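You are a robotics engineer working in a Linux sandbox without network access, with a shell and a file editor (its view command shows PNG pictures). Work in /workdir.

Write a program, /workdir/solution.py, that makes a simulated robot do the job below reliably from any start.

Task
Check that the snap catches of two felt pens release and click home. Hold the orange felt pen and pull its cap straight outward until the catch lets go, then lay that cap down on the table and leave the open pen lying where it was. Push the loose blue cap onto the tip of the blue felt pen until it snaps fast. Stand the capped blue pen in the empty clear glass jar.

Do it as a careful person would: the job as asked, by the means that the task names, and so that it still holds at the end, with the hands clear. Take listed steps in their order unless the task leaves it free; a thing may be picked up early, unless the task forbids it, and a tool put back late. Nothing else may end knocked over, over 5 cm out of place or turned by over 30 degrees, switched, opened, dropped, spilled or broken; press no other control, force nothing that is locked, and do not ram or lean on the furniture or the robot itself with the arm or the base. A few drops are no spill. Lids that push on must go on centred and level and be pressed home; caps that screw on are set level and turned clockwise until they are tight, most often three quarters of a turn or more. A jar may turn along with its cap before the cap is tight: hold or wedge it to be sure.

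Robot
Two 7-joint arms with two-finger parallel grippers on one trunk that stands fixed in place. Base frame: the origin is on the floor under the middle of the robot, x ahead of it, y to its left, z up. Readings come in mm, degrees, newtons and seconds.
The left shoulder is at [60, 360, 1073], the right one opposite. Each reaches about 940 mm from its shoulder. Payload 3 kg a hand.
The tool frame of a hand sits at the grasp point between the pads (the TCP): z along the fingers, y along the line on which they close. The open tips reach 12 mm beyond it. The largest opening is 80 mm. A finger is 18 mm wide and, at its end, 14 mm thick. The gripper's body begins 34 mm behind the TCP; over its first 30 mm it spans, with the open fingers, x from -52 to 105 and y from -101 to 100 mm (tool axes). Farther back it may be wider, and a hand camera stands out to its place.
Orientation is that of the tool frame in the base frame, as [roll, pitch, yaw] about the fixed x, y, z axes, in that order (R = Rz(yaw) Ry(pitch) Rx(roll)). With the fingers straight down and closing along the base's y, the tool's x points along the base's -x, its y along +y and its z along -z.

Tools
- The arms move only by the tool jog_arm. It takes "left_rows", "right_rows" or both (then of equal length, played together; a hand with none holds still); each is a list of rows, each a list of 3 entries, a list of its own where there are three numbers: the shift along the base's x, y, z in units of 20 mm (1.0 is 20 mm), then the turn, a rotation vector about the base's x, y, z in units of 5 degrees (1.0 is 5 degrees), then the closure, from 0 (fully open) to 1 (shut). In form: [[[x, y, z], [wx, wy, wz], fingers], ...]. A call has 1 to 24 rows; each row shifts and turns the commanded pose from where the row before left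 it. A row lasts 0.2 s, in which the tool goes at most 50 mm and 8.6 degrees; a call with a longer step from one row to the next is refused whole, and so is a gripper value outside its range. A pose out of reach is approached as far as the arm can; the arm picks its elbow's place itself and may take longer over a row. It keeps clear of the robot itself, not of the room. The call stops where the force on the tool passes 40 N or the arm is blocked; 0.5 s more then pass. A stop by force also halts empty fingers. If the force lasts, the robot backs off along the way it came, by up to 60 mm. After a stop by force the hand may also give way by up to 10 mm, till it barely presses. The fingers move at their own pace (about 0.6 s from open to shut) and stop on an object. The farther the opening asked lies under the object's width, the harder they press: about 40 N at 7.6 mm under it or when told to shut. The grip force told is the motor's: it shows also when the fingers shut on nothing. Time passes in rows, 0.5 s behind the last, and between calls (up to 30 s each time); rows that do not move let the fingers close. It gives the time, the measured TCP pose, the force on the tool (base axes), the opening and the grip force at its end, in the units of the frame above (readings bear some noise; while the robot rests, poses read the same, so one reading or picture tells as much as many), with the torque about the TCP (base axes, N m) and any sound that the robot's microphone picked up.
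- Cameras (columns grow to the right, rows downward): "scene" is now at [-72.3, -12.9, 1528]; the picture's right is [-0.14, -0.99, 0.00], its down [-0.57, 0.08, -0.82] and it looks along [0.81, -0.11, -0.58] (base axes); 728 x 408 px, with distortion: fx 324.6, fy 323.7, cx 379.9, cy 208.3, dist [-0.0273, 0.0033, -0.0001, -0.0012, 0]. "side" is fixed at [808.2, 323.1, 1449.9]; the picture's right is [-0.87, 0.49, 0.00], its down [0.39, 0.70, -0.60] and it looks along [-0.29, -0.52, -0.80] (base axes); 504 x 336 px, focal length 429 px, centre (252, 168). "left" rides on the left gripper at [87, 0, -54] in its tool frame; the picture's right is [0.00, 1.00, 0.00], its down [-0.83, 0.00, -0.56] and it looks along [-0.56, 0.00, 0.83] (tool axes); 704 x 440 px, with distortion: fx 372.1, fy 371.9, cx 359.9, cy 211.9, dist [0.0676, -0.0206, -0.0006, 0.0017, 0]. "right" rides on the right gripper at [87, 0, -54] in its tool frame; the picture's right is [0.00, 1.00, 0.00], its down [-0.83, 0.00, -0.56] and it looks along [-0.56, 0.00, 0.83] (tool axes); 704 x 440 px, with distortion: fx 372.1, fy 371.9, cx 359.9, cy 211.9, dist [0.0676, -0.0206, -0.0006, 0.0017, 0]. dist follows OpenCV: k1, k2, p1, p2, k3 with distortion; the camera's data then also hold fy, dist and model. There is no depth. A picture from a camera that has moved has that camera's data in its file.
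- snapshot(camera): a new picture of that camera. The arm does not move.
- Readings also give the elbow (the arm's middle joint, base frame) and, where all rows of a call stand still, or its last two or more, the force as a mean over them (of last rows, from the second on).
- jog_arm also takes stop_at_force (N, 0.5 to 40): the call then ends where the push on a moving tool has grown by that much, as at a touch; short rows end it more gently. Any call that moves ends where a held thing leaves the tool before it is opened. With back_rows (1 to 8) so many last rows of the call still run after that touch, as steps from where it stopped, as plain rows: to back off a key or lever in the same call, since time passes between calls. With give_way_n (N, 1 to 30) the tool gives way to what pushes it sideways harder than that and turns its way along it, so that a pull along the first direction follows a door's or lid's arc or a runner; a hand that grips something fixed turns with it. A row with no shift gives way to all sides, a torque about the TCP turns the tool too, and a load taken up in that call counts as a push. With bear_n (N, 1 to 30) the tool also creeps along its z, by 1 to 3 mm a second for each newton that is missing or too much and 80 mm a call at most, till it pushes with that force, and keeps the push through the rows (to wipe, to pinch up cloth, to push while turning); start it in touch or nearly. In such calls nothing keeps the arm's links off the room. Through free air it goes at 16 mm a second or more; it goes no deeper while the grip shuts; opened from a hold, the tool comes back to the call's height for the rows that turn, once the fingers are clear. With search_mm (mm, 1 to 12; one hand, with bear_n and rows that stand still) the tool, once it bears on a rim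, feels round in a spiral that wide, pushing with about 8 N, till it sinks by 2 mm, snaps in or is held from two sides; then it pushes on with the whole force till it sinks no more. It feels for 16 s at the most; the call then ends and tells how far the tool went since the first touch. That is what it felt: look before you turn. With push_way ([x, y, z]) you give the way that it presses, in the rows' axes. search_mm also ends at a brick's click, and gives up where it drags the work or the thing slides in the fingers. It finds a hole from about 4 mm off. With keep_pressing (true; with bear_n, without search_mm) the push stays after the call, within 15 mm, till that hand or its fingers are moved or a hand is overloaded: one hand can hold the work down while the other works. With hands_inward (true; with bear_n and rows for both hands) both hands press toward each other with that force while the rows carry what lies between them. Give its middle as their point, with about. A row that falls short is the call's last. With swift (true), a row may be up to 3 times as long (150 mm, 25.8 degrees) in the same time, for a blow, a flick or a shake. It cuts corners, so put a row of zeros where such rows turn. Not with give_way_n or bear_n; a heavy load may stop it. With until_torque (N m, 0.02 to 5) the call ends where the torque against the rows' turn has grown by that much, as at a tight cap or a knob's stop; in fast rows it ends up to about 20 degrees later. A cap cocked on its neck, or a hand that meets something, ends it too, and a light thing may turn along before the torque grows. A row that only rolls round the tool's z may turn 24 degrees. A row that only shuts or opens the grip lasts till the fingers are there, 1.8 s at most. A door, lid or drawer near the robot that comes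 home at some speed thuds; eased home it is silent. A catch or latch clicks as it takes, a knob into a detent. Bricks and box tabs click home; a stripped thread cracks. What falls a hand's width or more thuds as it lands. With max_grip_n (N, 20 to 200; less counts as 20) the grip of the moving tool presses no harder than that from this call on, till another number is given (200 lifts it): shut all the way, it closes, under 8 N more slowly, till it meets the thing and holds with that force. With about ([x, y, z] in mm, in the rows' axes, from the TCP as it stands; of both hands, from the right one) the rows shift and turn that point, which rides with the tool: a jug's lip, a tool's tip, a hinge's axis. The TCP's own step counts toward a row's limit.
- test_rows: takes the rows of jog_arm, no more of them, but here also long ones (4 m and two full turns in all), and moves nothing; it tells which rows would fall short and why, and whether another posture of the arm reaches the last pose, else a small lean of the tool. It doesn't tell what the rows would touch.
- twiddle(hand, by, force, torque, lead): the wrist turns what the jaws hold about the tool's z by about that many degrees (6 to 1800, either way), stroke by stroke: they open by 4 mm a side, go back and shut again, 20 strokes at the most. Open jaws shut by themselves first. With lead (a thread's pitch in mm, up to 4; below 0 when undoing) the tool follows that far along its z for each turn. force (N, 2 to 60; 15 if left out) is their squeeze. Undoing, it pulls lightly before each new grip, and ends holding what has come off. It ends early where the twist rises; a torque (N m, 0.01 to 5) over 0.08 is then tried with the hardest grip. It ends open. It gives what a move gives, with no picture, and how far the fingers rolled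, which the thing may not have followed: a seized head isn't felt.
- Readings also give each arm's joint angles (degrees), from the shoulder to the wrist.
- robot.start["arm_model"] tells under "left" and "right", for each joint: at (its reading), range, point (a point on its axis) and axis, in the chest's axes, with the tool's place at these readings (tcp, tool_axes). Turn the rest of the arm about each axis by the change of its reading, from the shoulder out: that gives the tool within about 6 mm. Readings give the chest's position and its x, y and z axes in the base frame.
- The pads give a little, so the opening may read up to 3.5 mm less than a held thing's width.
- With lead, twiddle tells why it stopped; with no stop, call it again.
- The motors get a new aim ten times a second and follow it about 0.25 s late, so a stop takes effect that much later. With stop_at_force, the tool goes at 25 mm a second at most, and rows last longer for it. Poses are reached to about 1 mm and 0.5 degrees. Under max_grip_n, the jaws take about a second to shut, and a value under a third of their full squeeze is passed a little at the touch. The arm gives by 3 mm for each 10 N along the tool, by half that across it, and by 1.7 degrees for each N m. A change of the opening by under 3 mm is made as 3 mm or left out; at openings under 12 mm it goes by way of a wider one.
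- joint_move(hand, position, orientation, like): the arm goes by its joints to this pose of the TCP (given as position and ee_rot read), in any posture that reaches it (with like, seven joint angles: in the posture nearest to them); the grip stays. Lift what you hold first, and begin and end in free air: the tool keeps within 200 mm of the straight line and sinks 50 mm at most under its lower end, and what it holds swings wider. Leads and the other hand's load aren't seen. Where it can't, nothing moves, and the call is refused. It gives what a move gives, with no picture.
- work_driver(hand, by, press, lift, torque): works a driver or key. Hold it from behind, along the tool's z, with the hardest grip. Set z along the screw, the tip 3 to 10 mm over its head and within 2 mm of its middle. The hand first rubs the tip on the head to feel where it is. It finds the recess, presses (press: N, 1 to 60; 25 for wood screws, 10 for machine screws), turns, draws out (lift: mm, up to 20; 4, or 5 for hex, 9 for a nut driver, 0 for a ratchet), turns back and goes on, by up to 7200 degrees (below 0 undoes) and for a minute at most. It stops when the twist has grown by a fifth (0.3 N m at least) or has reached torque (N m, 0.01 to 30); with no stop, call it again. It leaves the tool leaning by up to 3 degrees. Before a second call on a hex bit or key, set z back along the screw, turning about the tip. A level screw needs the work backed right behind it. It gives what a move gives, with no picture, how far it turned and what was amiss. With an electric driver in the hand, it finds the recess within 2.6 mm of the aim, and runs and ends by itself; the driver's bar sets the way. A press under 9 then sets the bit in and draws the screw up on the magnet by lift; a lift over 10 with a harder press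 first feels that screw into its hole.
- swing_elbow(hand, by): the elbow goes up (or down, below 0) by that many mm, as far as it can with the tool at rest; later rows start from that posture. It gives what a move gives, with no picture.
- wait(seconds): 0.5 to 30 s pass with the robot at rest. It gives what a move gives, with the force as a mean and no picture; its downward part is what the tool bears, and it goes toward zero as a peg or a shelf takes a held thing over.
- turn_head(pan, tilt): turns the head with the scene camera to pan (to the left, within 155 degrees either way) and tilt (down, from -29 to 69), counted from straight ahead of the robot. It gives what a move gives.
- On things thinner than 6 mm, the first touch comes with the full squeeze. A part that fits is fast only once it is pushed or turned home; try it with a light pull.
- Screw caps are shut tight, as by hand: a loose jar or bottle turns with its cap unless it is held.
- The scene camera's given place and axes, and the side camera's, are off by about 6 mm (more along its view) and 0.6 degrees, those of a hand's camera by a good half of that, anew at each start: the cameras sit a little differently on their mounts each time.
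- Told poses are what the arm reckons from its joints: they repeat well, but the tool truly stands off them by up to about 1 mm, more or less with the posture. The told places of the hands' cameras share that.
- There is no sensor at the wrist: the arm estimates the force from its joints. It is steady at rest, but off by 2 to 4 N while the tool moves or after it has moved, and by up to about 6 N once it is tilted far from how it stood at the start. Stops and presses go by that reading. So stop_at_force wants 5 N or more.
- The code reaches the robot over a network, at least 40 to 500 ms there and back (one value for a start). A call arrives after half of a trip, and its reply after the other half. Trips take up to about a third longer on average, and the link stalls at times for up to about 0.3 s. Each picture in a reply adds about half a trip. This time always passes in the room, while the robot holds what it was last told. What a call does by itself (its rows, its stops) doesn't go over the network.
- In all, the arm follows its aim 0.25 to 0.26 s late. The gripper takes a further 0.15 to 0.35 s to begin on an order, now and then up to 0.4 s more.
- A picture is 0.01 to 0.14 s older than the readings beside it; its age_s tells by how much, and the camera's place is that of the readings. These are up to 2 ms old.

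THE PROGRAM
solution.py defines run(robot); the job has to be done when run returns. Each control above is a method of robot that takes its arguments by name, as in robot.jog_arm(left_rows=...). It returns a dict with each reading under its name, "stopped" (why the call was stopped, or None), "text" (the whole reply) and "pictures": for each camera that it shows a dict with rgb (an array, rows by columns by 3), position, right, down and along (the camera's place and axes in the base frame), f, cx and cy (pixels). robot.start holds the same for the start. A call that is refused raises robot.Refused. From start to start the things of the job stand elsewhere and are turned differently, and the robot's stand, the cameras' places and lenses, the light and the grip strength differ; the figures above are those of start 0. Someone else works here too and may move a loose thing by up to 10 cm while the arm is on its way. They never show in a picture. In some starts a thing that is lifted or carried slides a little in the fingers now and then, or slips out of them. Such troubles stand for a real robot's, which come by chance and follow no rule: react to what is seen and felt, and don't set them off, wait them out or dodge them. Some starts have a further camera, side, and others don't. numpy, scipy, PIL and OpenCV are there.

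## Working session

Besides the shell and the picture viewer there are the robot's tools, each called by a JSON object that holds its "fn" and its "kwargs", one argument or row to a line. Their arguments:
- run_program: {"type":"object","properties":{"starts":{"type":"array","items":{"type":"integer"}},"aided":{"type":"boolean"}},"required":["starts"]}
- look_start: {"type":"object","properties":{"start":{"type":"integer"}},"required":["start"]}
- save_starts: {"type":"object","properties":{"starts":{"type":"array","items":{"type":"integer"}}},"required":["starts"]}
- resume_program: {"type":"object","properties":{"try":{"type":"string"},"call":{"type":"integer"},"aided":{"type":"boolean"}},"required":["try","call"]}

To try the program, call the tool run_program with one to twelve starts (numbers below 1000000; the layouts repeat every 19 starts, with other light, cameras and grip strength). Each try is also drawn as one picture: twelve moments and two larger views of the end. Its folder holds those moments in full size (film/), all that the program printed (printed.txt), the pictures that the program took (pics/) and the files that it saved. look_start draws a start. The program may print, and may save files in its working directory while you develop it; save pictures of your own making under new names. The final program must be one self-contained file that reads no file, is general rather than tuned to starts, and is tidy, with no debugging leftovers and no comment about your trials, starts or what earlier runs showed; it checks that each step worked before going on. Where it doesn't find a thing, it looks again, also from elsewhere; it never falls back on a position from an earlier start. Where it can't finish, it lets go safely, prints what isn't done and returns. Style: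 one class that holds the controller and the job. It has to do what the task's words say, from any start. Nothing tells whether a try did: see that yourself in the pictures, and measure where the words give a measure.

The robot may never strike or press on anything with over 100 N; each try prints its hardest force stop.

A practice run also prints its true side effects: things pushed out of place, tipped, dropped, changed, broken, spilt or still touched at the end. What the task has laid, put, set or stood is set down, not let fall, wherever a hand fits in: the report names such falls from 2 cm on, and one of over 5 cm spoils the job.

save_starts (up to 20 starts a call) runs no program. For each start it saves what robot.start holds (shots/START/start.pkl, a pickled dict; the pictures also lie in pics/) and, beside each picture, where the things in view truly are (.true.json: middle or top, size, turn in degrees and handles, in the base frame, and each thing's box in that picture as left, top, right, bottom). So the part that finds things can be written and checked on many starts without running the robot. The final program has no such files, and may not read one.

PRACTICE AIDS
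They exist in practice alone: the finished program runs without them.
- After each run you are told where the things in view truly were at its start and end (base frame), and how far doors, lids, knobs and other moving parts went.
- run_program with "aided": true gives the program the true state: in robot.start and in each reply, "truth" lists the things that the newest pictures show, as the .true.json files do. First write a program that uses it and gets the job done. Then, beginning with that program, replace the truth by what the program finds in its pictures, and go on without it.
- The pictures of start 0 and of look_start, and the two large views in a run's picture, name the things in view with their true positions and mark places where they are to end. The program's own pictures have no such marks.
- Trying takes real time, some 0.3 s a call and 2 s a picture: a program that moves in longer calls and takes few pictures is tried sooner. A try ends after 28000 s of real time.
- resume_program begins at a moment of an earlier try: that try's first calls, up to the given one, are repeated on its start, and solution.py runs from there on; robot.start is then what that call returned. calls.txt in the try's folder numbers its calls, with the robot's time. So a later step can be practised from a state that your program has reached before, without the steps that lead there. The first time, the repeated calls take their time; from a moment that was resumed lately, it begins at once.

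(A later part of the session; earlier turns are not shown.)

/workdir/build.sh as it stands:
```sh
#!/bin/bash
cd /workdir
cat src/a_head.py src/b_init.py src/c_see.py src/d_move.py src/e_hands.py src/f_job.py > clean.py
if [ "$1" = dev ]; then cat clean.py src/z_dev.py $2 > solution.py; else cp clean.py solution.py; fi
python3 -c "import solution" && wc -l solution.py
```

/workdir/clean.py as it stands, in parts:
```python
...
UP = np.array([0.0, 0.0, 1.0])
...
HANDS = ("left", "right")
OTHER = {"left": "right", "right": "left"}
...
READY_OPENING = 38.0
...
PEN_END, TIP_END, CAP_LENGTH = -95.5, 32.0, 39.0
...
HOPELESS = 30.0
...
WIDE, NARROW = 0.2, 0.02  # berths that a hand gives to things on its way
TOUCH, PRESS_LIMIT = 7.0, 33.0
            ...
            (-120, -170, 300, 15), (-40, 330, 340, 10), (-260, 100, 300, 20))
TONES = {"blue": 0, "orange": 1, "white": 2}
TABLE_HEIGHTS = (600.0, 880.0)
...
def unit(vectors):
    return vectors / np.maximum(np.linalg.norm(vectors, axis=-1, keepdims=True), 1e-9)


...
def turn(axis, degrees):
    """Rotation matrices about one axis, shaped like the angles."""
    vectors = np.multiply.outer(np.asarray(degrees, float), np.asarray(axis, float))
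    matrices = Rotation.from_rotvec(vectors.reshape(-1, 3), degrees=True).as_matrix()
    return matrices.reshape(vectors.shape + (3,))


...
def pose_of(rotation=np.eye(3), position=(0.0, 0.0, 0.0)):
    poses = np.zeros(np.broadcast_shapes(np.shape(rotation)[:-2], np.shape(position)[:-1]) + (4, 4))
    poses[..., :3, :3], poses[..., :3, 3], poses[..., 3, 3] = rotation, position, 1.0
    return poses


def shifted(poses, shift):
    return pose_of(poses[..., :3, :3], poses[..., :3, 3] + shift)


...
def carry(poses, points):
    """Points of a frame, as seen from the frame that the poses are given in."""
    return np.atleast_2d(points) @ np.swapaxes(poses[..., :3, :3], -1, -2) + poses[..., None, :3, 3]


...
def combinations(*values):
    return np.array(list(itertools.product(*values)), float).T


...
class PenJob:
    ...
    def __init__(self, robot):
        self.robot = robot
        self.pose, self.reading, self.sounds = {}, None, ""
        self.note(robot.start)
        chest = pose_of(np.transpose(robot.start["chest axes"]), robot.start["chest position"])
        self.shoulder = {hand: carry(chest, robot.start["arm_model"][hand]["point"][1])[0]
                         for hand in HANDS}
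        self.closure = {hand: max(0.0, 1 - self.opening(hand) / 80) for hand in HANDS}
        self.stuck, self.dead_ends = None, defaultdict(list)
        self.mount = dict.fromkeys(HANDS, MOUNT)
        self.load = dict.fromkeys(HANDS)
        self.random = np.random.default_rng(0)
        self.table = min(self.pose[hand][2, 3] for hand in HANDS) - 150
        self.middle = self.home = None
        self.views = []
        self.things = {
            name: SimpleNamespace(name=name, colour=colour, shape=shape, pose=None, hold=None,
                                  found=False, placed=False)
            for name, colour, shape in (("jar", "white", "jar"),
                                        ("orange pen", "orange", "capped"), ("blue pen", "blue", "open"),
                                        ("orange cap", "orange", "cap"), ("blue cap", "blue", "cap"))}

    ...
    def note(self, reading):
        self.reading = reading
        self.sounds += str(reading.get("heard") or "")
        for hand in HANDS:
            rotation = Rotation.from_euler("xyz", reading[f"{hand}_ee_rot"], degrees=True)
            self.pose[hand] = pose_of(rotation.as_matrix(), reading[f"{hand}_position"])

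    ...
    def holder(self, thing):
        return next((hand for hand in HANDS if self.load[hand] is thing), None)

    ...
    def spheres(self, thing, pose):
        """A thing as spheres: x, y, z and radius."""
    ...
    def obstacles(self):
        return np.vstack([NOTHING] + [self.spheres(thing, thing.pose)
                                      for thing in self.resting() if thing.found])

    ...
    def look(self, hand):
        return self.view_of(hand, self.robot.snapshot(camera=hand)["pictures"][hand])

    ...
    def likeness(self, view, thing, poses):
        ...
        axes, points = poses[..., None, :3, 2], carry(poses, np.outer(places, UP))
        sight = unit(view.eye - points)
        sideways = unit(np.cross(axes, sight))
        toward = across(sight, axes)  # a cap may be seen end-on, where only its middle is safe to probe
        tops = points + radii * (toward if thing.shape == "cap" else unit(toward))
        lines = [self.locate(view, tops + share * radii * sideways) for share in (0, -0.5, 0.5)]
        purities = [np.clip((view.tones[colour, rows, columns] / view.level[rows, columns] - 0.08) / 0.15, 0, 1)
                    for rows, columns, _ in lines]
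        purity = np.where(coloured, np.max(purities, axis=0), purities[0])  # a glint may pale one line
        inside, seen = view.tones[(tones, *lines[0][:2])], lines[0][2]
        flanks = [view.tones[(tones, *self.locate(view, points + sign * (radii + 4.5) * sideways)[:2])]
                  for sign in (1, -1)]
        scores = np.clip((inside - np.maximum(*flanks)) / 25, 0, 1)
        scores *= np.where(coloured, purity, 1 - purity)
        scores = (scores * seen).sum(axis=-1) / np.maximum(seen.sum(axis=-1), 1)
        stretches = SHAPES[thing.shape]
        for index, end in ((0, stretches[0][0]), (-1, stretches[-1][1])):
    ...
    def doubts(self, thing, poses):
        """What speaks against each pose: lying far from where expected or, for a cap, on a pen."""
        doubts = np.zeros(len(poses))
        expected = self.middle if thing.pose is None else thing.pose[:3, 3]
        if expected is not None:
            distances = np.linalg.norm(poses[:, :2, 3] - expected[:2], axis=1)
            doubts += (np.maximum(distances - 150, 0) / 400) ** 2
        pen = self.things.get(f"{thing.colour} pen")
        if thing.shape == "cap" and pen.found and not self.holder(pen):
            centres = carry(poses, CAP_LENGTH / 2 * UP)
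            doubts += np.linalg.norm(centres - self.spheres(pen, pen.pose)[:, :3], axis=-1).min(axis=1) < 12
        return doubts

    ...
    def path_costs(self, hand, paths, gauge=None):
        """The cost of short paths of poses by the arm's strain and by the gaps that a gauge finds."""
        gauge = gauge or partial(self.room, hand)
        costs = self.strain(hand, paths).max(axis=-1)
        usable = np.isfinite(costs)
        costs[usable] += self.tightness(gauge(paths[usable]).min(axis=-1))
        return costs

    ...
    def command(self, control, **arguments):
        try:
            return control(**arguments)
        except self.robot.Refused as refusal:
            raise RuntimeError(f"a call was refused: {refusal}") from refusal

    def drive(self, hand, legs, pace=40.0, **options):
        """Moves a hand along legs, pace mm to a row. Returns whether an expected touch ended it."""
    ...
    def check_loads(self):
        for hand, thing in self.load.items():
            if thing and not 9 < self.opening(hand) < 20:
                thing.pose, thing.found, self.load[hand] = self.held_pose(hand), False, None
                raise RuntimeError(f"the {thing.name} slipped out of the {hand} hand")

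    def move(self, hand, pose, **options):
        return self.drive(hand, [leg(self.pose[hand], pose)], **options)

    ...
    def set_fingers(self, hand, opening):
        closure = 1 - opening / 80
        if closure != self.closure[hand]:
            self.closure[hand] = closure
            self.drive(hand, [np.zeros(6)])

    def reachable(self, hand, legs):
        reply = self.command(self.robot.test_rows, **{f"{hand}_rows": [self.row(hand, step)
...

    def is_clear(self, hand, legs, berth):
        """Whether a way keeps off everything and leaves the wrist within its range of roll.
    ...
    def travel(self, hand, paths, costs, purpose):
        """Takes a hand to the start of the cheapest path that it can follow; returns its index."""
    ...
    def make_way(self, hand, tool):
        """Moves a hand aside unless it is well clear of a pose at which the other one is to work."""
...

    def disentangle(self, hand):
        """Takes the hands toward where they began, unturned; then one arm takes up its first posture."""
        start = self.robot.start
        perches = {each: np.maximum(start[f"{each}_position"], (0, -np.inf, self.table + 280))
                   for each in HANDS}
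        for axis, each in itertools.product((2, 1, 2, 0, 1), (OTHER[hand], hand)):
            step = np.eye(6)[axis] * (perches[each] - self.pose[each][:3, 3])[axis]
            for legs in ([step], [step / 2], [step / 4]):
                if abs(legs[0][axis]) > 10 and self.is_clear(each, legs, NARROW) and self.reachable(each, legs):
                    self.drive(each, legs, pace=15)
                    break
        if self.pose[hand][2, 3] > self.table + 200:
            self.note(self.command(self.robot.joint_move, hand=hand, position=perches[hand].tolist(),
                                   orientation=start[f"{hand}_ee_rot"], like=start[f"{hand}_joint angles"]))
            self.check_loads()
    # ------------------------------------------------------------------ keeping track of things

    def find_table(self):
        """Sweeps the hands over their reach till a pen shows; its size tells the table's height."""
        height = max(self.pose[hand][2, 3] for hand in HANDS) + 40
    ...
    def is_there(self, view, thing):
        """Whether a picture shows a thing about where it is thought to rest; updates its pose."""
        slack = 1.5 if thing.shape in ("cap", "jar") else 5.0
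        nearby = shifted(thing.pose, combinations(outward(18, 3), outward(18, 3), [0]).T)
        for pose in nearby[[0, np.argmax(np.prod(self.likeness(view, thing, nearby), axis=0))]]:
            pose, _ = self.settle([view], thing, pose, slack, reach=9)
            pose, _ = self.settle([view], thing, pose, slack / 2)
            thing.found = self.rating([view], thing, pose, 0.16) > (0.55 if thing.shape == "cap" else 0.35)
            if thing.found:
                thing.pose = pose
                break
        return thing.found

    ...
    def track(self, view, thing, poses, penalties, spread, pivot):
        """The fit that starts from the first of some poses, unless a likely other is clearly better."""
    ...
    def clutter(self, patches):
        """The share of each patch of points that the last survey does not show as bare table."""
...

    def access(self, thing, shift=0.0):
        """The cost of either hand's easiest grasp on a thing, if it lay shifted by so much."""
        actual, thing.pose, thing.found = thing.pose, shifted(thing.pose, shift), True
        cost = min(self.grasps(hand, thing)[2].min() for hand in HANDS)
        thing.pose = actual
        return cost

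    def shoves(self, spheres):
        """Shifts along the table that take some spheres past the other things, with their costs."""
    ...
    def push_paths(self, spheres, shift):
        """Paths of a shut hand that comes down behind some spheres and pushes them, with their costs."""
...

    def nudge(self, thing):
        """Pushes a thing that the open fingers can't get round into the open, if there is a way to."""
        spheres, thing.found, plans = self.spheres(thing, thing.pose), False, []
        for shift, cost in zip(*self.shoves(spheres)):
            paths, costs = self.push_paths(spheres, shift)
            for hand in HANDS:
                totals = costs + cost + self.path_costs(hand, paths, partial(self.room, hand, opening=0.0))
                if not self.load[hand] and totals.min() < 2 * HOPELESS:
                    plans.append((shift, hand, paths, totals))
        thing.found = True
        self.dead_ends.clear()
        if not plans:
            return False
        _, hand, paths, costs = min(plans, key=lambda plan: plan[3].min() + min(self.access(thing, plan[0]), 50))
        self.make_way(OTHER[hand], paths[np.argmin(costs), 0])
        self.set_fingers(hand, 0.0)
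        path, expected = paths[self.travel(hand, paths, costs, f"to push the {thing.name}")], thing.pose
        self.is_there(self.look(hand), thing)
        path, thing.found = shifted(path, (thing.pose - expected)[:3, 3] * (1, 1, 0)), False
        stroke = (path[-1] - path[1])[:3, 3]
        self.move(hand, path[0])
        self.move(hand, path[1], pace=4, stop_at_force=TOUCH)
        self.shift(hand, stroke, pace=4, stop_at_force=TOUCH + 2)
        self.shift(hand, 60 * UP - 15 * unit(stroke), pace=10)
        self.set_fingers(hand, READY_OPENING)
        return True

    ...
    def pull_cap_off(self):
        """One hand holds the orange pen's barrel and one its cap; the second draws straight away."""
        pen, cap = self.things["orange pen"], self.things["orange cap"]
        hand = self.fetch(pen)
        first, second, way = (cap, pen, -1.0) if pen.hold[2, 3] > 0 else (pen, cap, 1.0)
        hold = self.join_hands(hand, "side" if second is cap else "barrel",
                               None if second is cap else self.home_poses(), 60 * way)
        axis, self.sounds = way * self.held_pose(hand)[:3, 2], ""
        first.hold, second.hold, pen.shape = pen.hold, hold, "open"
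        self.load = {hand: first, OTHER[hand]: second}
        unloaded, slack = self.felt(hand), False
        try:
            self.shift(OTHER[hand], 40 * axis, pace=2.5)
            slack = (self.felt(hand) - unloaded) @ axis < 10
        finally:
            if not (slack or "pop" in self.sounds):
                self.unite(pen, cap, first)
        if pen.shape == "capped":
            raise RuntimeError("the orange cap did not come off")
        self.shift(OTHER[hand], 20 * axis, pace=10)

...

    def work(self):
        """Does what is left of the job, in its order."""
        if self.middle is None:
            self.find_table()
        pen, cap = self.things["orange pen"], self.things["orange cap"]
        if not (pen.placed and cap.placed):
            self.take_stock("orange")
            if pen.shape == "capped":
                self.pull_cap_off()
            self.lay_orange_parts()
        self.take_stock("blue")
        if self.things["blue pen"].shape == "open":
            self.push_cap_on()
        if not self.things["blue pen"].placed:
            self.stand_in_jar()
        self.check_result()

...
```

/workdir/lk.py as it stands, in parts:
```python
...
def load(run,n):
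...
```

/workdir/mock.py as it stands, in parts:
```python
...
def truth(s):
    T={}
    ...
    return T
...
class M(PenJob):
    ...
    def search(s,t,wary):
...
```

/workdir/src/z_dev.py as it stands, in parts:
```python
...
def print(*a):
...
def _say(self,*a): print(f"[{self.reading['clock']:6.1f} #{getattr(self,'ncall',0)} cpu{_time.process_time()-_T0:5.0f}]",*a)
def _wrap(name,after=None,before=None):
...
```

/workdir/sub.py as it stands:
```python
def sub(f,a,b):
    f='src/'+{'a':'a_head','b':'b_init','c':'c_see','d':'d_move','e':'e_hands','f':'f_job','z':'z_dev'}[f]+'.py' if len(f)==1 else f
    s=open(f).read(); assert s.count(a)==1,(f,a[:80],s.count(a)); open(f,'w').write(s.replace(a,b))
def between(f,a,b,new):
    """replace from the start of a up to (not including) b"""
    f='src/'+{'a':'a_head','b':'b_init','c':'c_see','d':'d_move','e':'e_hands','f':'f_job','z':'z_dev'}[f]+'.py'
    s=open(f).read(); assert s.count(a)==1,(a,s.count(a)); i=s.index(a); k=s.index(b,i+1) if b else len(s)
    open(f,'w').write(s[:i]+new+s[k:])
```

```bash
cd /workdir; for f in $(grep -l "in jar False" runs/01[89]*/log.txt runs/02[012]*/log.txt); do echo $f; grep -A8 "in jar False" $f | grep "in jar\|detect blue\|done\|Setback" | cut -c1-110 | head -5; done; cat summ.py; python3 summ.py '022*' | cut -c1-200
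```

```text
runs/019_start41/log.txt
[ 196.6 #165 cpu   19]    in jar False at [ 842.1 -200.1  791.8] ax [-0. -0.  1.]
[ 196.6 #165 cpu   19]    detect blue pen 0.0 
[ 201.4 #171 cpu   19]    in jar True at [ 839.8 -199.1  791.7] ax [-0.1  -0.02  0.99]
The job is done.
runs/019_start52/log.txt
[ 253.4 #174 cpu   20]    in jar False at [848.9 -27.4 790.2] ax [-0. -0.  1.]
[ 253.4 #174 cpu   20]    detect blue pen 0.0 
[ 259.9 #180 cpu   21]    in jar True at [853.3 -28.3 787. ] ax [0.02 0.01 1.  ]
The job is done.
runs/020_start18/log.txt
[ 364.6 #292 cpu   44]    in jar False at [629.   72.3 931.1] ax [ 0.56 -0.69  0.46]
[ 364.6 #292 cpu   44]    detect blue pen 0.99 at [716.9 -51.4 727.5] ax [-0.71 -0.7   0.  ]
runs/020_start9/log.txt
[ 213.2 #164 cpu   22]    in jar False at [784.6  48.8 785.2] ax [-0. -0.  1.]
[ 213.2 #164 cpu   22]    detect blue pen 0.0 
[ 219.3 #170 cpu   23]    in jar True at [788.9  45.1 790.4] ax [-0.02  0.02  1.  ]
The job is done.
runs/021_start1/log.txt
[ 384.9 #322 cpu   49]    in jar False at [741.2 217.2 792.2] ax [-0. -0.  1.]
[ 384.9 #322 cpu   49]    detect blue pen 0.0 
[ 389.0 #328 cpu   49]    in jar True at [741.4 218.8 789.7] ax [-0.03 -0.04  1.  ]
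The job is done.
runs/021_start14/log.txt
[ 294.9 #217 cpu   35]    in jar False at [850.2 -24.4 790. ] ax [-0.  0.  1.]
[ 294.9 #217 cpu   36]    detect blue pen 0.0 
[ 299.9 #223 cpu   36]    in jar True at [849.8 -25.9 790.2] ax [-0.01 -0.    1.  ]
The job is done.
runs/022_start101/log.txt
[ 165.2 #141 cpu   18]    in jar False at [811.3  18.  790.7] ax [-0. -0.  1.]
[ 165.2 #141 cpu   18]    detect blue pen 0.03 at [932.3  50.7 726.8] ax [-0.64 -0.77  0.  ]
[ 170.0 #147 cpu   18]    in jar True at [816.8  20.7 791. ] ax [-0.08 -0.05  1.  ]
The job is done.
runs/022_start104/log.txt
[ 210.2 #140 cpu   17]    in jar False at [784.8  47.3 791.1] ax [-0.  0.  1.]
[ 210.2 #140 cpu   18]    detect blue pen 0.0 
[ 216.8 #146 cpu   18]    in jar True at [782.8  49.2 790.1] ax [-0.02 -0.04  1.  ]
The job is done.
import sys,glob,re
for run in sorted(sum((glob.glob(f'runs/{a}') for a in sys.argv[1:]),[]),key=lambda r:(r[:8],int(r.split('start')[1]))):
    try: L=open(run+'/log.txt').read().splitlines()
    except: continue
    ev=[l.split('>> ')[1].split()[0] for l in L if '>> ' in l]
    F=[max(abs(float(x)) for x in re.findall(r'-?\d+\.\d+',l.split('shift')[1])[1:]) for l in L if '   shift' in l]
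    print(run[5:],'L',int(run.split('start')[1])%19,'tests',sum('   test' in l for l in L),{k:ev.count(k) for k in ('regrip','hand_over','unload','disentangle') if k in ev},'maxF',max(F or [0]),'cpu',re.findall(r'cpu *(\d+)',' '.join(L))[-1])
022_start100 L 5 tests 0 {} maxF 16.5 cpu 17
022_start101 L 6 tests 0 {} maxF 14.8 cpu 18
022_start102 L 7 tests 0 {} maxF 13.8 cpu 18
022_start103 L 8 tests 0 {} maxF 12.0 cpu 17
022_start104 L 9 tests 0 {} maxF 12.1 cpu 18
022_start105 L 10 tests 0 {'regrip': 1} maxF 17.1 cpu 27
022_start106 L 11 tests 0 {} maxF 16.5 cpu 22
022_start107 L 12 tests 0 {'regrip': 1, 'hand_over': 1} maxF 12.9 cpu 28
022_start108 L 13 tests 0 {'disentangle': 1} maxF 15.2 cpu 20
022_start109 L 14 tests 0 {} maxF 15.7 cpu 28
022_start110 L 15 tests 0 {'regrip': 1} maxF 14.2 cpu 22
022_start111 L 16 tests 0 {'regrip': 1} maxF 14.3 cpu 19
```

```bash
cd /workdir; ./build.sh; awk 'length>104{print FILENAME":"FNR": "length": "$0}' src/[a-f]_*.py; python3 -m pyflakes clean.py 2>&1 | head; python3 - <<'E'
import re
s=open('/workdir/clean.py').read()
for n in re.findall(r'def (\w+)',s)+re.findall(r'^([A-Z_]+)',s,re.M):
    if len(re.findall(r'\b'+n+r'\b',s))<2: print('unused',n)
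E
```

```text
1535 solution.py
src/a_head.py:192: 105:     axes = np.swapaxes(np.concatenate([np.broadcast_to(np.eye(3), own.shape), own, crossed], -2), -1, -2)
src/b_init.py:21: 105:                                         ("orange pen", "orange", "capped"), ("blue pen", "blue", "open"),
src/c_see.py:218: 112:         purities = [np.clip((view.tones[colour, rows, columns] / view.level[rows, columns] - 0.08) / 0.15, 0, 1)
src/c_see.py:308: 108:             doubts += np.linalg.norm(centres - self.spheres(pen, pen.pose)[:, :3], axis=-1).min(axis=1) < 12
src/d_move.py:47: 107:             gaps = np.minimum(gaps, (distances - obstacles[:, 3]).min(axis=-1, initial=np.inf) - sphere[3])
src/d_move.py:156: 109:         return next((legs for legs in itertools.islice(clear, 3) if self.reachable(hand, legs + rest)), None)
src/d_move.py:170: 108:                 untried += 3 * (np.abs(paths[:, 0, :3, :3] - paths[best, 0, :3, :3]).max(axis=(1, 2)) < 0.3)
src/d_move.py:178: 108:         back, out, up, yaw = combinations((0, 60, 120, 200, -60, -120), (0, 70), (0, 60, 130), (0, -30, 30))
src/d_move.py:203: 105:         """Takes the hands toward where they began, unturned; then one arm takes up its first posture."""
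src/d_move.py:210: 112:                 if abs(legs[0][axis]) > 10 and self.is_clear(each, legs, NARROW) and self.reachable(each, legs):
src/d_move.py:215: 108:                                    orientation=start[f"{hand}_ee_rot"], like=start[f"{hand}_joint angles"]))
src/e_hands.py:73: 107:             thing.found = self.rating([view], thing, pose, 0.16) > (0.55 if thing.shape == "cap" else 0.35)
src/e_hands.py:118: 107:         pose, support = self.track(view, thing, self.pose[OTHER[hand]] @ slips @ np.linalg.inv(thing.hold),
src/e_hands.py:119: 107:                                    np.linalg.norm([*shift, swung], axis=0) / 100, (4, 4, 4, 1.5, 1.5), 0.0)
src/e_hands.py:128: 105:         """Tool poses in a thing's frame, closing along its y, and their costs; later kinds cost more."""
src/e_hands.py:134: 105:             depth, ease = (2 + 0 * lean, 45) if kind == "end" else (12 - (5.2 - 8.5 * sine) / cosine, 14)
src/e_hands.py:173: 108:         kinds, rolls = {"cap": ["side"], "capped": ["barrel", "side"], "open": ["barrel"]}[thing.shape], [0]
src/e_hands.py:273: 105:         patches = carry(flat, combinations([7.5], (-20, 0, 20), np.linspace(first - 20, last + 20, 7)).T)
src/e_hands.py:278: 108:             costs[np.linalg.norm(patches[..., None, :2] - reserved, axis=-1).min(axis=(1, 2)) < 22] = np.inf
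src/e_hands.py:281: 109:         return np.concatenate([flat, pose_of(turn(UP, heading), points)]), np.concatenate([costs, costs + 8])
src/e_hands.py:300: 106:         costs = ((gaps[:, 0] - gaps.min(axis=1)) ** 2 / 2 + length / 30 + np.maximum(x / 50, -x / 25) ** 2
src/e_hands.py:306: 105:         """Paths of a shut hand that comes down behind some spheres and pushes them, with their costs."""
src/e_hands.py:309: 115:         starts = centre + way * (np.min((spheres[:, :3] - centre) @ way) - 30) + np.outer(aside, np.cross(UP, way))
src/e_hands.py:322: 107:                 totals = costs + cost + self.path_costs(hand, paths, partial(self.room, hand, opening=0.0))
src/e_hands.py:329: 113:         _, hand, paths, costs = min(plans, key=lambda plan: plan[3].min() + min(self.access(thing, plan[0]), 50))
src/e_hands.py:379: 111:         return self.travel(other, paths, costs + self.path_costs(other, paths), f"to the other's {thing.name}")
src/e_hands.py:417: 109:             totals = (self.path_costs(taker, paths, partial(self.room, None)) + hold_costs[best]).min(axis=1)
src/f_job.py:33: 109:         for thing in sorted((cap, pen), key=lambda each: 0 if self.holder(each) else 1 if each.found else 2):
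src/f_job.py:98: 105:         lead = 30 if end_on(cap.hold) else 14  # from the side, the camera sees only what is near the cap
src/f_job.py:186: 112:             if not (tries_left and any(thing.colour == colour and thing.found and self.access(thing) >= HOPELESS
python3.13: No module named pyflakes
unused __init__
unused L
unused R
```

```bash
cd /workdir; cp -r src src_v6; cp clean.py clean_v6.py; (python3 mock.py $(seq 0 18) | sed 's/ cpu.*//' > before1.txt & python3 mock2.py 0 16 | sed 's/ cpu [0-9]*//' > before2.txt; wait)
cat > ed8.py <<'E'
from sub import *
sub('a','''    axes = np.swapaxes(np.concatenate([np.broadcast_to(np.eye(3), own.shape), own, crossed], -2), -1, -2)
''','''    axes = np.concatenate([np.broadcast_to(np.eye(3), own.shape), own, crossed], axis=-2)
    axes = np.swapaxes(axes, -1, -2)
''')
sub('a','''TONES = {''','''THINGS = (("jar", "white", "jar"), ("orange pen", "orange", "capped"), ("blue pen", "blue", "open"),
          ("orange cap", "orange", "cap"), ("blue cap", "blue", "cap"))  # name, colour, shape
TONES = {''')
between('b','''        self.things = {''','''    # -----''','''        self.things = {name: SimpleNamespace(name=name, colour=colour, shape=shape, pose=None,
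                                             hold=None, found=False, placed=False)
                       for name, colour, shape in THINGS}

''')
between('c','''        purities = [np.clip(''','''        purity = np.where''','''        shares = [view.tones[colour, rows, columns] / view.level[rows, columns]
                  for rows, columns, _ in lines]
        purities = np.clip((np.array(shares) - 0.08) / 0.15, 0, 1)
''')
sub('c','''            centres = carry(poses, CAP_LENGTH / 2 * UP)
            doubts += np.linalg.norm(centres - self.spheres(pen, pen.pose)[:, :3], axis=-1).min(axis=1) < 12
''','''            offsets = carry(poses, CAP_LENGTH / 2 * UP) - self.spheres(pen, pen.pose)[:, :3]
            doubts += np.linalg.norm(offsets, axis=-1).min(axis=1) < 12
''')
sub('d','''            gaps = np.minimum(gaps, (distances - obstacles[:, 3]).min(axis=-1, initial=np.inf) - sphere[3])
''','''            distances -= obstacles[:, 3] + sphere[3]
            gaps = np.minimum(gaps, distances.min(axis=-1, initial=np.inf))
''')
sub('d','''        return next((legs for legs in itertools.islice(clear, 3) if self.reachable(hand, legs + rest)), None)
''','''        for legs in itertools.islice(clear, 3):
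            if self.reachable(hand, legs + rest):
                return legs
        return None
''')
sub('d','''                untried += 3 * (np.abs(paths[:, 0, :3, :3] - paths[best, 0, :3, :3]).max(axis=(1, 2)) < 0.3)
''','''                alike = np.abs(paths[:, 0, :3, :3] - paths[best, 0, :3, :3]).max(axis=(1, 2)) < 0.3
                untried += 3 * alike
''')
sub('d','''        back, out, up, yaw = combinations((0, 60, 120, 200, -60, -120), (0, 70), (0, 60, 130), (0, -30, 30))
''','''        back, out, up, yaw = combinations((0, 60, 120, 200, -60, -120), (0, 70), (0, 60, 130),
                                          (0, -30, 30))
''')
between('d','''    def disentangle(''',None,'''    def disentangle(self, hand):
        """Takes both hands toward where they began; then one arm takes up its first posture."""
        start = self.robot.start
        perches = {each: np.maximum(start[f"{each}_position"], (0, -np.inf, self.table + 280))
                   for each in HANDS}
        for axis, each in itertools.product((2, 1, 2, 0, 1), (OTHER[hand], hand)):
            step = np.eye(6)[axis] * (perches[each] - self.pose[each][:3, 3])[axis]
            for legs in ([step], [step / 2], [step / 4]):
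                if (abs(legs[0][axis]) > 10 and self.is_clear(each, legs, NARROW)
                        and self.reachable(each, legs)):
                    self.drive(each, legs, pace=15)
                    break
        if self.pose[hand][2, 3] > self.table + 200:
            self.note(self.command(self.robot.joint_move, hand=hand, position=perches[hand].tolist(),
                                   orientation=start[f"{hand}_ee_rot"],
                                   like=start[f"{hand}_joint angles"]))
            self.check_loads()

''')
sub('e','''        slack = 1.5 if thing.shape in ("cap", "jar") else 5.0
''','''        slack = 1.5 if thing.shape in ("cap", "jar") else 5.0
        needed = 0.55 if thing.shape == "cap" else 0.35
''')
sub('e','''pose, 0.16) > (0.55 if thing.shape == "cap" else 0.35)''','''pose, 0.16) > needed''')
sub('e','''        pose, support = self.track(view, thing, self.pose[OTHER[hand]] @ slips @ np.linalg.inv(thing.hold),
                                   np.linalg.norm([*shift, swung], axis=0) / 100, (4, 4, 4, 1.5, 1.5), 0.0)
''','''        poses = self.pose[OTHER[hand]] @ slips @ np.linalg.inv(thing.hold)
        pose, support = self.track(view, thing, poses, np.linalg.norm([*shift, swung], axis=0) / 100,
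                                   (4, 4, 4, 1.5, 1.5), 0.0)
''')
sub('e','''"""Tool poses in a thing's frame, closing along its y, and their costs; later kinds cost more."""''','''"""Tool poses in a thing's frame, closing along its y, and costs that favour earlier kinds."""''')
sub('e','''            depth, ease = (2 + 0 * lean, 45) if kind == "end" else (12 - (5.2 - 8.5 * sine) / cosine, 14)
''','''            if kind == "end":
                depth, ease = np.full(len(lean), 2.0), 45
            else:  # the fingertips stop short of the table that the thing lies on
                depth, ease = 12 - (5.2 - 8.5 * sine) / cosine, 14
''')
sub('e','''        kinds, rolls = {"cap": ["side"], "capped": ["barrel", "side"], "open": ["barrel"]}[thing.shape], [0]
''','''        kinds = {"cap": ["side"], "capped": ["barrel", "side"], "open": ["barrel"]}[thing.shape]
        rolls = [0]
''')
between('e','''        patches = carry(flat, comb''','''    def access''','''        patch = combinations([7.5], (-20, 0, 20), np.linspace(first - 20, last + 20, 7)).T
        patches = carry(flat, patch)
        costs = np.hypot(x / 40, y / 80) + 20 * self.clutter(patches)
        pen = self.things["orange pen"]
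        if self.home is not None and thing is not pen:  # the orange pen's place stays free
            offsets = patches[..., None, :2] - self.spheres(pen, self.home)[::2, :2]
            costs[np.linalg.norm(offsets, axis=-1).min(axis=(1, 2)) < 22] = np.inf
        if thing.shape != "cap":
            return flat, costs
        upright = pose_of(turn(UP, heading), points)
        return np.concatenate([flat, upright]), np.concatenate([costs, costs + 8])

''')
sub('e','''        costs = ((gaps[:, 0] - gaps.min(axis=1)) ** 2 / 2 + length / 30 + np.maximum(x / 50, -x / 25) ** 2
                 + (y / 150) ** 2 + 20 * self.clutter(patches.reshape(len(ends), -1, 3)))
''','''        costs = (gaps[:, 0] - gaps.min(axis=1)) ** 2 / 2 + length / 30
        costs += np.maximum(x / 50, -x / 25) ** 2 + (y / 150) ** 2
        costs += 20 * self.clutter(patches.reshape(len(ends), -1, 3))
''')
sub('e','''"""Paths of a shut hand that comes down behind some spheres and pushes them, with their costs."""''','''"""Paths of a shut hand that comes down behind some spheres and pushes them, with costs."""''')
sub('e','''        starts = centre + way * (np.min((spheres[:, :3] - centre) @ way) - 30) + np.outer(aside, np.cross(UP, way))
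''','''        behind = centre + way * (np.min((spheres[:, :3] - centre) @ way) - 30)
        starts = behind + np.outer(aside, np.cross(UP, way))
''')
between('e','''    def nudge(''','''    # -----''','''    def plan_push(self, thing):
        """The hand, paths and costs of the push that best frees a thing; None if there is none."""
        spheres, thing.found, plans = self.spheres(thing, thing.pose), False, []
        for shift, cost in zip(*self.shoves(spheres)):
            paths, costs = self.push_paths(spheres, shift)
            for hand in HANDS:
                gauge = partial(self.room, hand, opening=0.0)
                totals = costs + cost + self.path_costs(hand, paths, gauge)
                if not self.load[hand] and totals.min() < 2 * HOPELESS:
                    plans.append((shift, hand, paths, totals))
        thing.found = True
        merits = [totals.min() + min(self.access(thing, shift), 50) for shift, _, _, totals in plans]
        return plans[np.argmin(merits)][1:] if plans else None

    def nudge(self, thing):
        """Pushes a thing that the open fingers can't get round into the open, if there is a way to."""
        self.dead_ends.clear()
        plan, expected = self.plan_push(thing), thing.pose
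        if plan is None:
            return False
        hand, paths, costs = plan
        self.make_way(OTHER[hand], paths[np.argmin(costs), 0])
        self.set_fingers(hand, 0.0)
        path = paths[self.travel(hand, paths, costs, f"to push the {thing.name}")]
        self.is_there(self.look(hand), thing)
        path, thing.found = shifted(path, (thing.pose - expected)[:3, 3] * (1, 1, 0)), False
        stroke = (path[-1] - path[1])[:3, 3]
        self.move(hand, path[0])
        self.move(hand, path[1], pace=4, stop_at_force=TOUCH)
        self.shift(hand, stroke, pace=4, stop_at_force=TOUCH + 2)
        self.shift(hand, 60 * UP - 15 * unit(stroke), pace=10)
        self.set_fingers(hand, READY_OPENING)
        return True

''')
sub('e','''        return self.travel(other, paths, costs + self.path_costs(other, paths), f"to the other's {thing.name}")
''','''        return self.travel(other, paths, costs + self.path_costs(other, paths),
                           f"to the other's {thing.name}")
''')
sub('e','''            totals = (self.path_costs(taker, paths, partial(self.room, None)) + hold_costs[best]).min(axis=1)
''','''            totals = self.path_costs(taker, paths, partial(self.room, None)) + hold_costs[best]
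            totals = totals.min(axis=1)
''')
sub('f','''        pen, cap = self.things["orange pen"], self.things["orange cap"]
        for thing in sorted((cap, pen), key=lambda each: 0 if self.holder(each) else 1 if each.found else 2):
''','''        """Lays the cap down, then the pen. A part that has slipped waits for the one in hand."""
        pen, cap = self.things["orange pen"], self.things["orange cap"]
        ranks = {part.name: 0 if self.holder(part) else 1 if part.found else 2 for part in (cap, pen)}
        for thing in sorted((cap, pen), key=lambda part: ranks[part.name]):
''')
sub('f','''  # from the side, the camera sees only what is near the cap''','''  # held sideways, the camera sees less far ahead''')
between('f','''            if not (tries_left and any(''','''    def work''','''            hemmed_in = (thing for thing in wanted if thing.colour == colour and thing.found
                         and self.access(thing) >= HOPELESS)
            if not (tries_left and any(self.nudge(thing) for thing in hemmed_in)):
                return

''')
E
python3 ed8.py && ./build.sh && awk 'length>104{print FILENAME":"FNR": "length": "$0}' clean.py; (python3 mock.py $(seq 0 18) | sed 's/ cpu.*//' > after1.txt & python3 mock2.py 0 16 | sed 's/ cpu [0-9]*//' > after2.txt; wait); diff before1.txt after1.txt && diff before2.txt after2.txt && echo same; grep -c OK after2.txt
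```

```text
1567 solution.py
same
15
```

```bash
cd /workdir; grep -H "Setback" runs/0*/printed.txt | grep -v "sabotage" | grep "not where\|not found\|met something\|missed" | cut -c6-110 | sort | uniq -c | tail -40; cat moved.py; ls runs/022_start100
```

```text
     14 008_start0/printed.txt:Setback: the jar is not where it was.
      5 009_start4/printed.txt:Setback: the blue cap is not where it was.
      1 009_start8/printed.txt:Setback: the blue cap is not where it was.
      3 010_start12/printed.txt:Setback: the jar is not where it was.
      2 010_start9/printed.txt:Setback: the orange cap is not where it was.
      2 020_start18/printed.txt:Setback: the left hand met something short of the blue pen.
      2 020_start18/printed.txt:Setback: the orange cap was not found.
      1 021_start18/printed.txt:Setback: the blue pen is not where it was.
import glob,pickle,sys,numpy as np
exec(open('clean.py').read())
for run in sorted(glob.glob('runs/0*_start*')):
    L=sorted(glob.glob(run+'/look*.pkl'))
    if len(L)<10: continue
    jar=[];cap=[];blue=[]
    for f in L:
        try: d=pickle.load(open(f,'rb'))
        except Exception as e: break
        for t in d.get('truth') or []:
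            if 'jar' in t['name'] and 'top' in t: jar.append(tuple(np.round(t['top'][:2])))
            if t['name']=='felt pen lid' and t['centre'][1]<-20 and abs(t['centre'][2]-739)<2: cap.append(tuple(np.round(t['centre'][:2])))
            if t['name']=='felt pen' and t['centre'][1]<-20 and t['centre'][2]<729: blue.append(tuple(np.round(t['centre'][:2])))
    sp=lambda a: np.ptp(np.array(a),axis=0).max() if a else -1
    if max(sp(jar),sp(cap),sp(blue))>4: print(run,sp(jar),sp(cap),sp(blue))
calls.txt
film
film.png
log.txt
look001.pkl
look002.pkl
look003.pkl
look004.pkl
look007.pkl
look010.pkl
look014.pkl
look017.pkl
look023.pkl
look031.pkl
look032.pkl
look034.pkl
look045.pkl
look051.pkl
look056.pkl
look062.pkl
look065.pkl
look068.pkl
look073.pkl
look076.pkl
look082.pkl
look087.pkl
look090.pkl
look096.pkl
look103.pkl
look104.pkl
look106.pkl
look118.pkl
look123.pkl
look125.pkl
look127.pkl
look129.pkl
look137.pkl
look140.pkl
pics
printed.txt
solution.py
```

```bash
cd /workdir; cat > mv2.py <<'E'
import glob,re,numpy as np
from mock import truth
n=0
for run in sorted(glob.glob('runs/0[12]*_start*')):
    try: L=open(run+'/log.txt').read().splitlines()
    except: continue
    T=truth(int(run.split('start')[1])%19); n+=1; first={}
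    for l in L:
        if 'SABOTAGE' in l or 'slipped' in l: break
        m=re.search(r'there True (blue cap|blue pen|orange pen|jar) at \[([^\]]*)\]',l)
        if m: first.setdefault(m.group(1),np.array(m.group(2).split(),float))
    for k,p in first.items():
        d=np.linalg.norm(p[:2]-T[k][:2])
        if d>8: print(run,k,p,T[k],round(d))
print(n)
E
python3 mv2.py; grep -ih "moved\|someone" runs/*/calls.txt runs/*/printed.txt | sort | uniq -c | head
```

```text
76
      1 refused [256, 220, 1000] None it found no way there; nothing moved
      1 refused [256, 220, 1000] [6, -7, 4, 141, 1, 46, 9] it found no way there; nothing moved
      1 refused [400, 250, 1000] [6, -7, 4, 141, 1, 46, 9] it found no way there; nothing moved
      1 refused [520, 280, 1000] None it found no way there; nothing moved
      1 refused [520, 280, 1000] [6, -7, 4, 141, 1, 46, 9] it found no way there; nothing moved
      2 refused it found no way there; nothing moved
```

```bash
cd /workdir; cat > src/y_move.py <<'E'

def _displace(self,name):
    rng=np.random.default_rng(int(abs(self.robot.start['left_position'][0])*10))
    if not hasattr(self,'victim'):
        self.victim=['orange pen','blue cap','blue pen','jar','jar'][int(rng.integers(5))]; _say(self,'VICTIM',self.victim)
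    if self.victim!=name: return
    self.victim=None; t=self.things[name]; keep=t.pose; t.found=False; o=self.obstacles(); t.found=True
    for k in range(200):
        p=shifted(keep,turn(UP,rng.uniform(0,360))[:,0]*rng.uniform(25,100)); sp=self.spheres(t,p)
        if (np.linalg.norm(sp[:,None,:2]-o[:,:2],axis=-1)-o[:,3]-sp[:,3:]).min()>25 and -60<p[0,3]-self.middle[0]<140: break
    t.pose=p; print('Displaced',name,(p-keep)[:2,3].round())
_wrap('pick',before=lambda self,h,t,*a:_displace(self,t.name))
_wrap('stand_in_jar',before=lambda self:_displace(self,'jar'))
E
./build.sh dev src/y_move.py; python3 - <<'E'
import pickle,numpy as np
for s in range(30):
    d=pickle.load(open(f'/workdir/shots/{s}/start.pkl','rb')); rng=np.random.default_rng(int(abs(d['left_position'][0])*10)); print(s,['orange pen','blue cap','blue pen','jar','jar'][int(rng.integers(5))],end='; ')
E
```

```text
1646 solution.py
0 orange pen; 1 jar; 2 orange pen; 3 blue cap; 4 orange pen; 5 orange pen; 6 blue cap; 7 orange pen; 8 jar; 9 blue cap; 10 blue cap; 11 jar; 12 blue pen; 13 blue cap; 14 blue cap; 15 jar; 16 jar; 17 jar; 18 blue pen; 19 orange pen; 20 jar; 21 jar; 22 jar; 23 jar; 24 blue pen; 25 jar; 26 jar; 27 jar; 28 orange pen; 29 blue cap; 
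```

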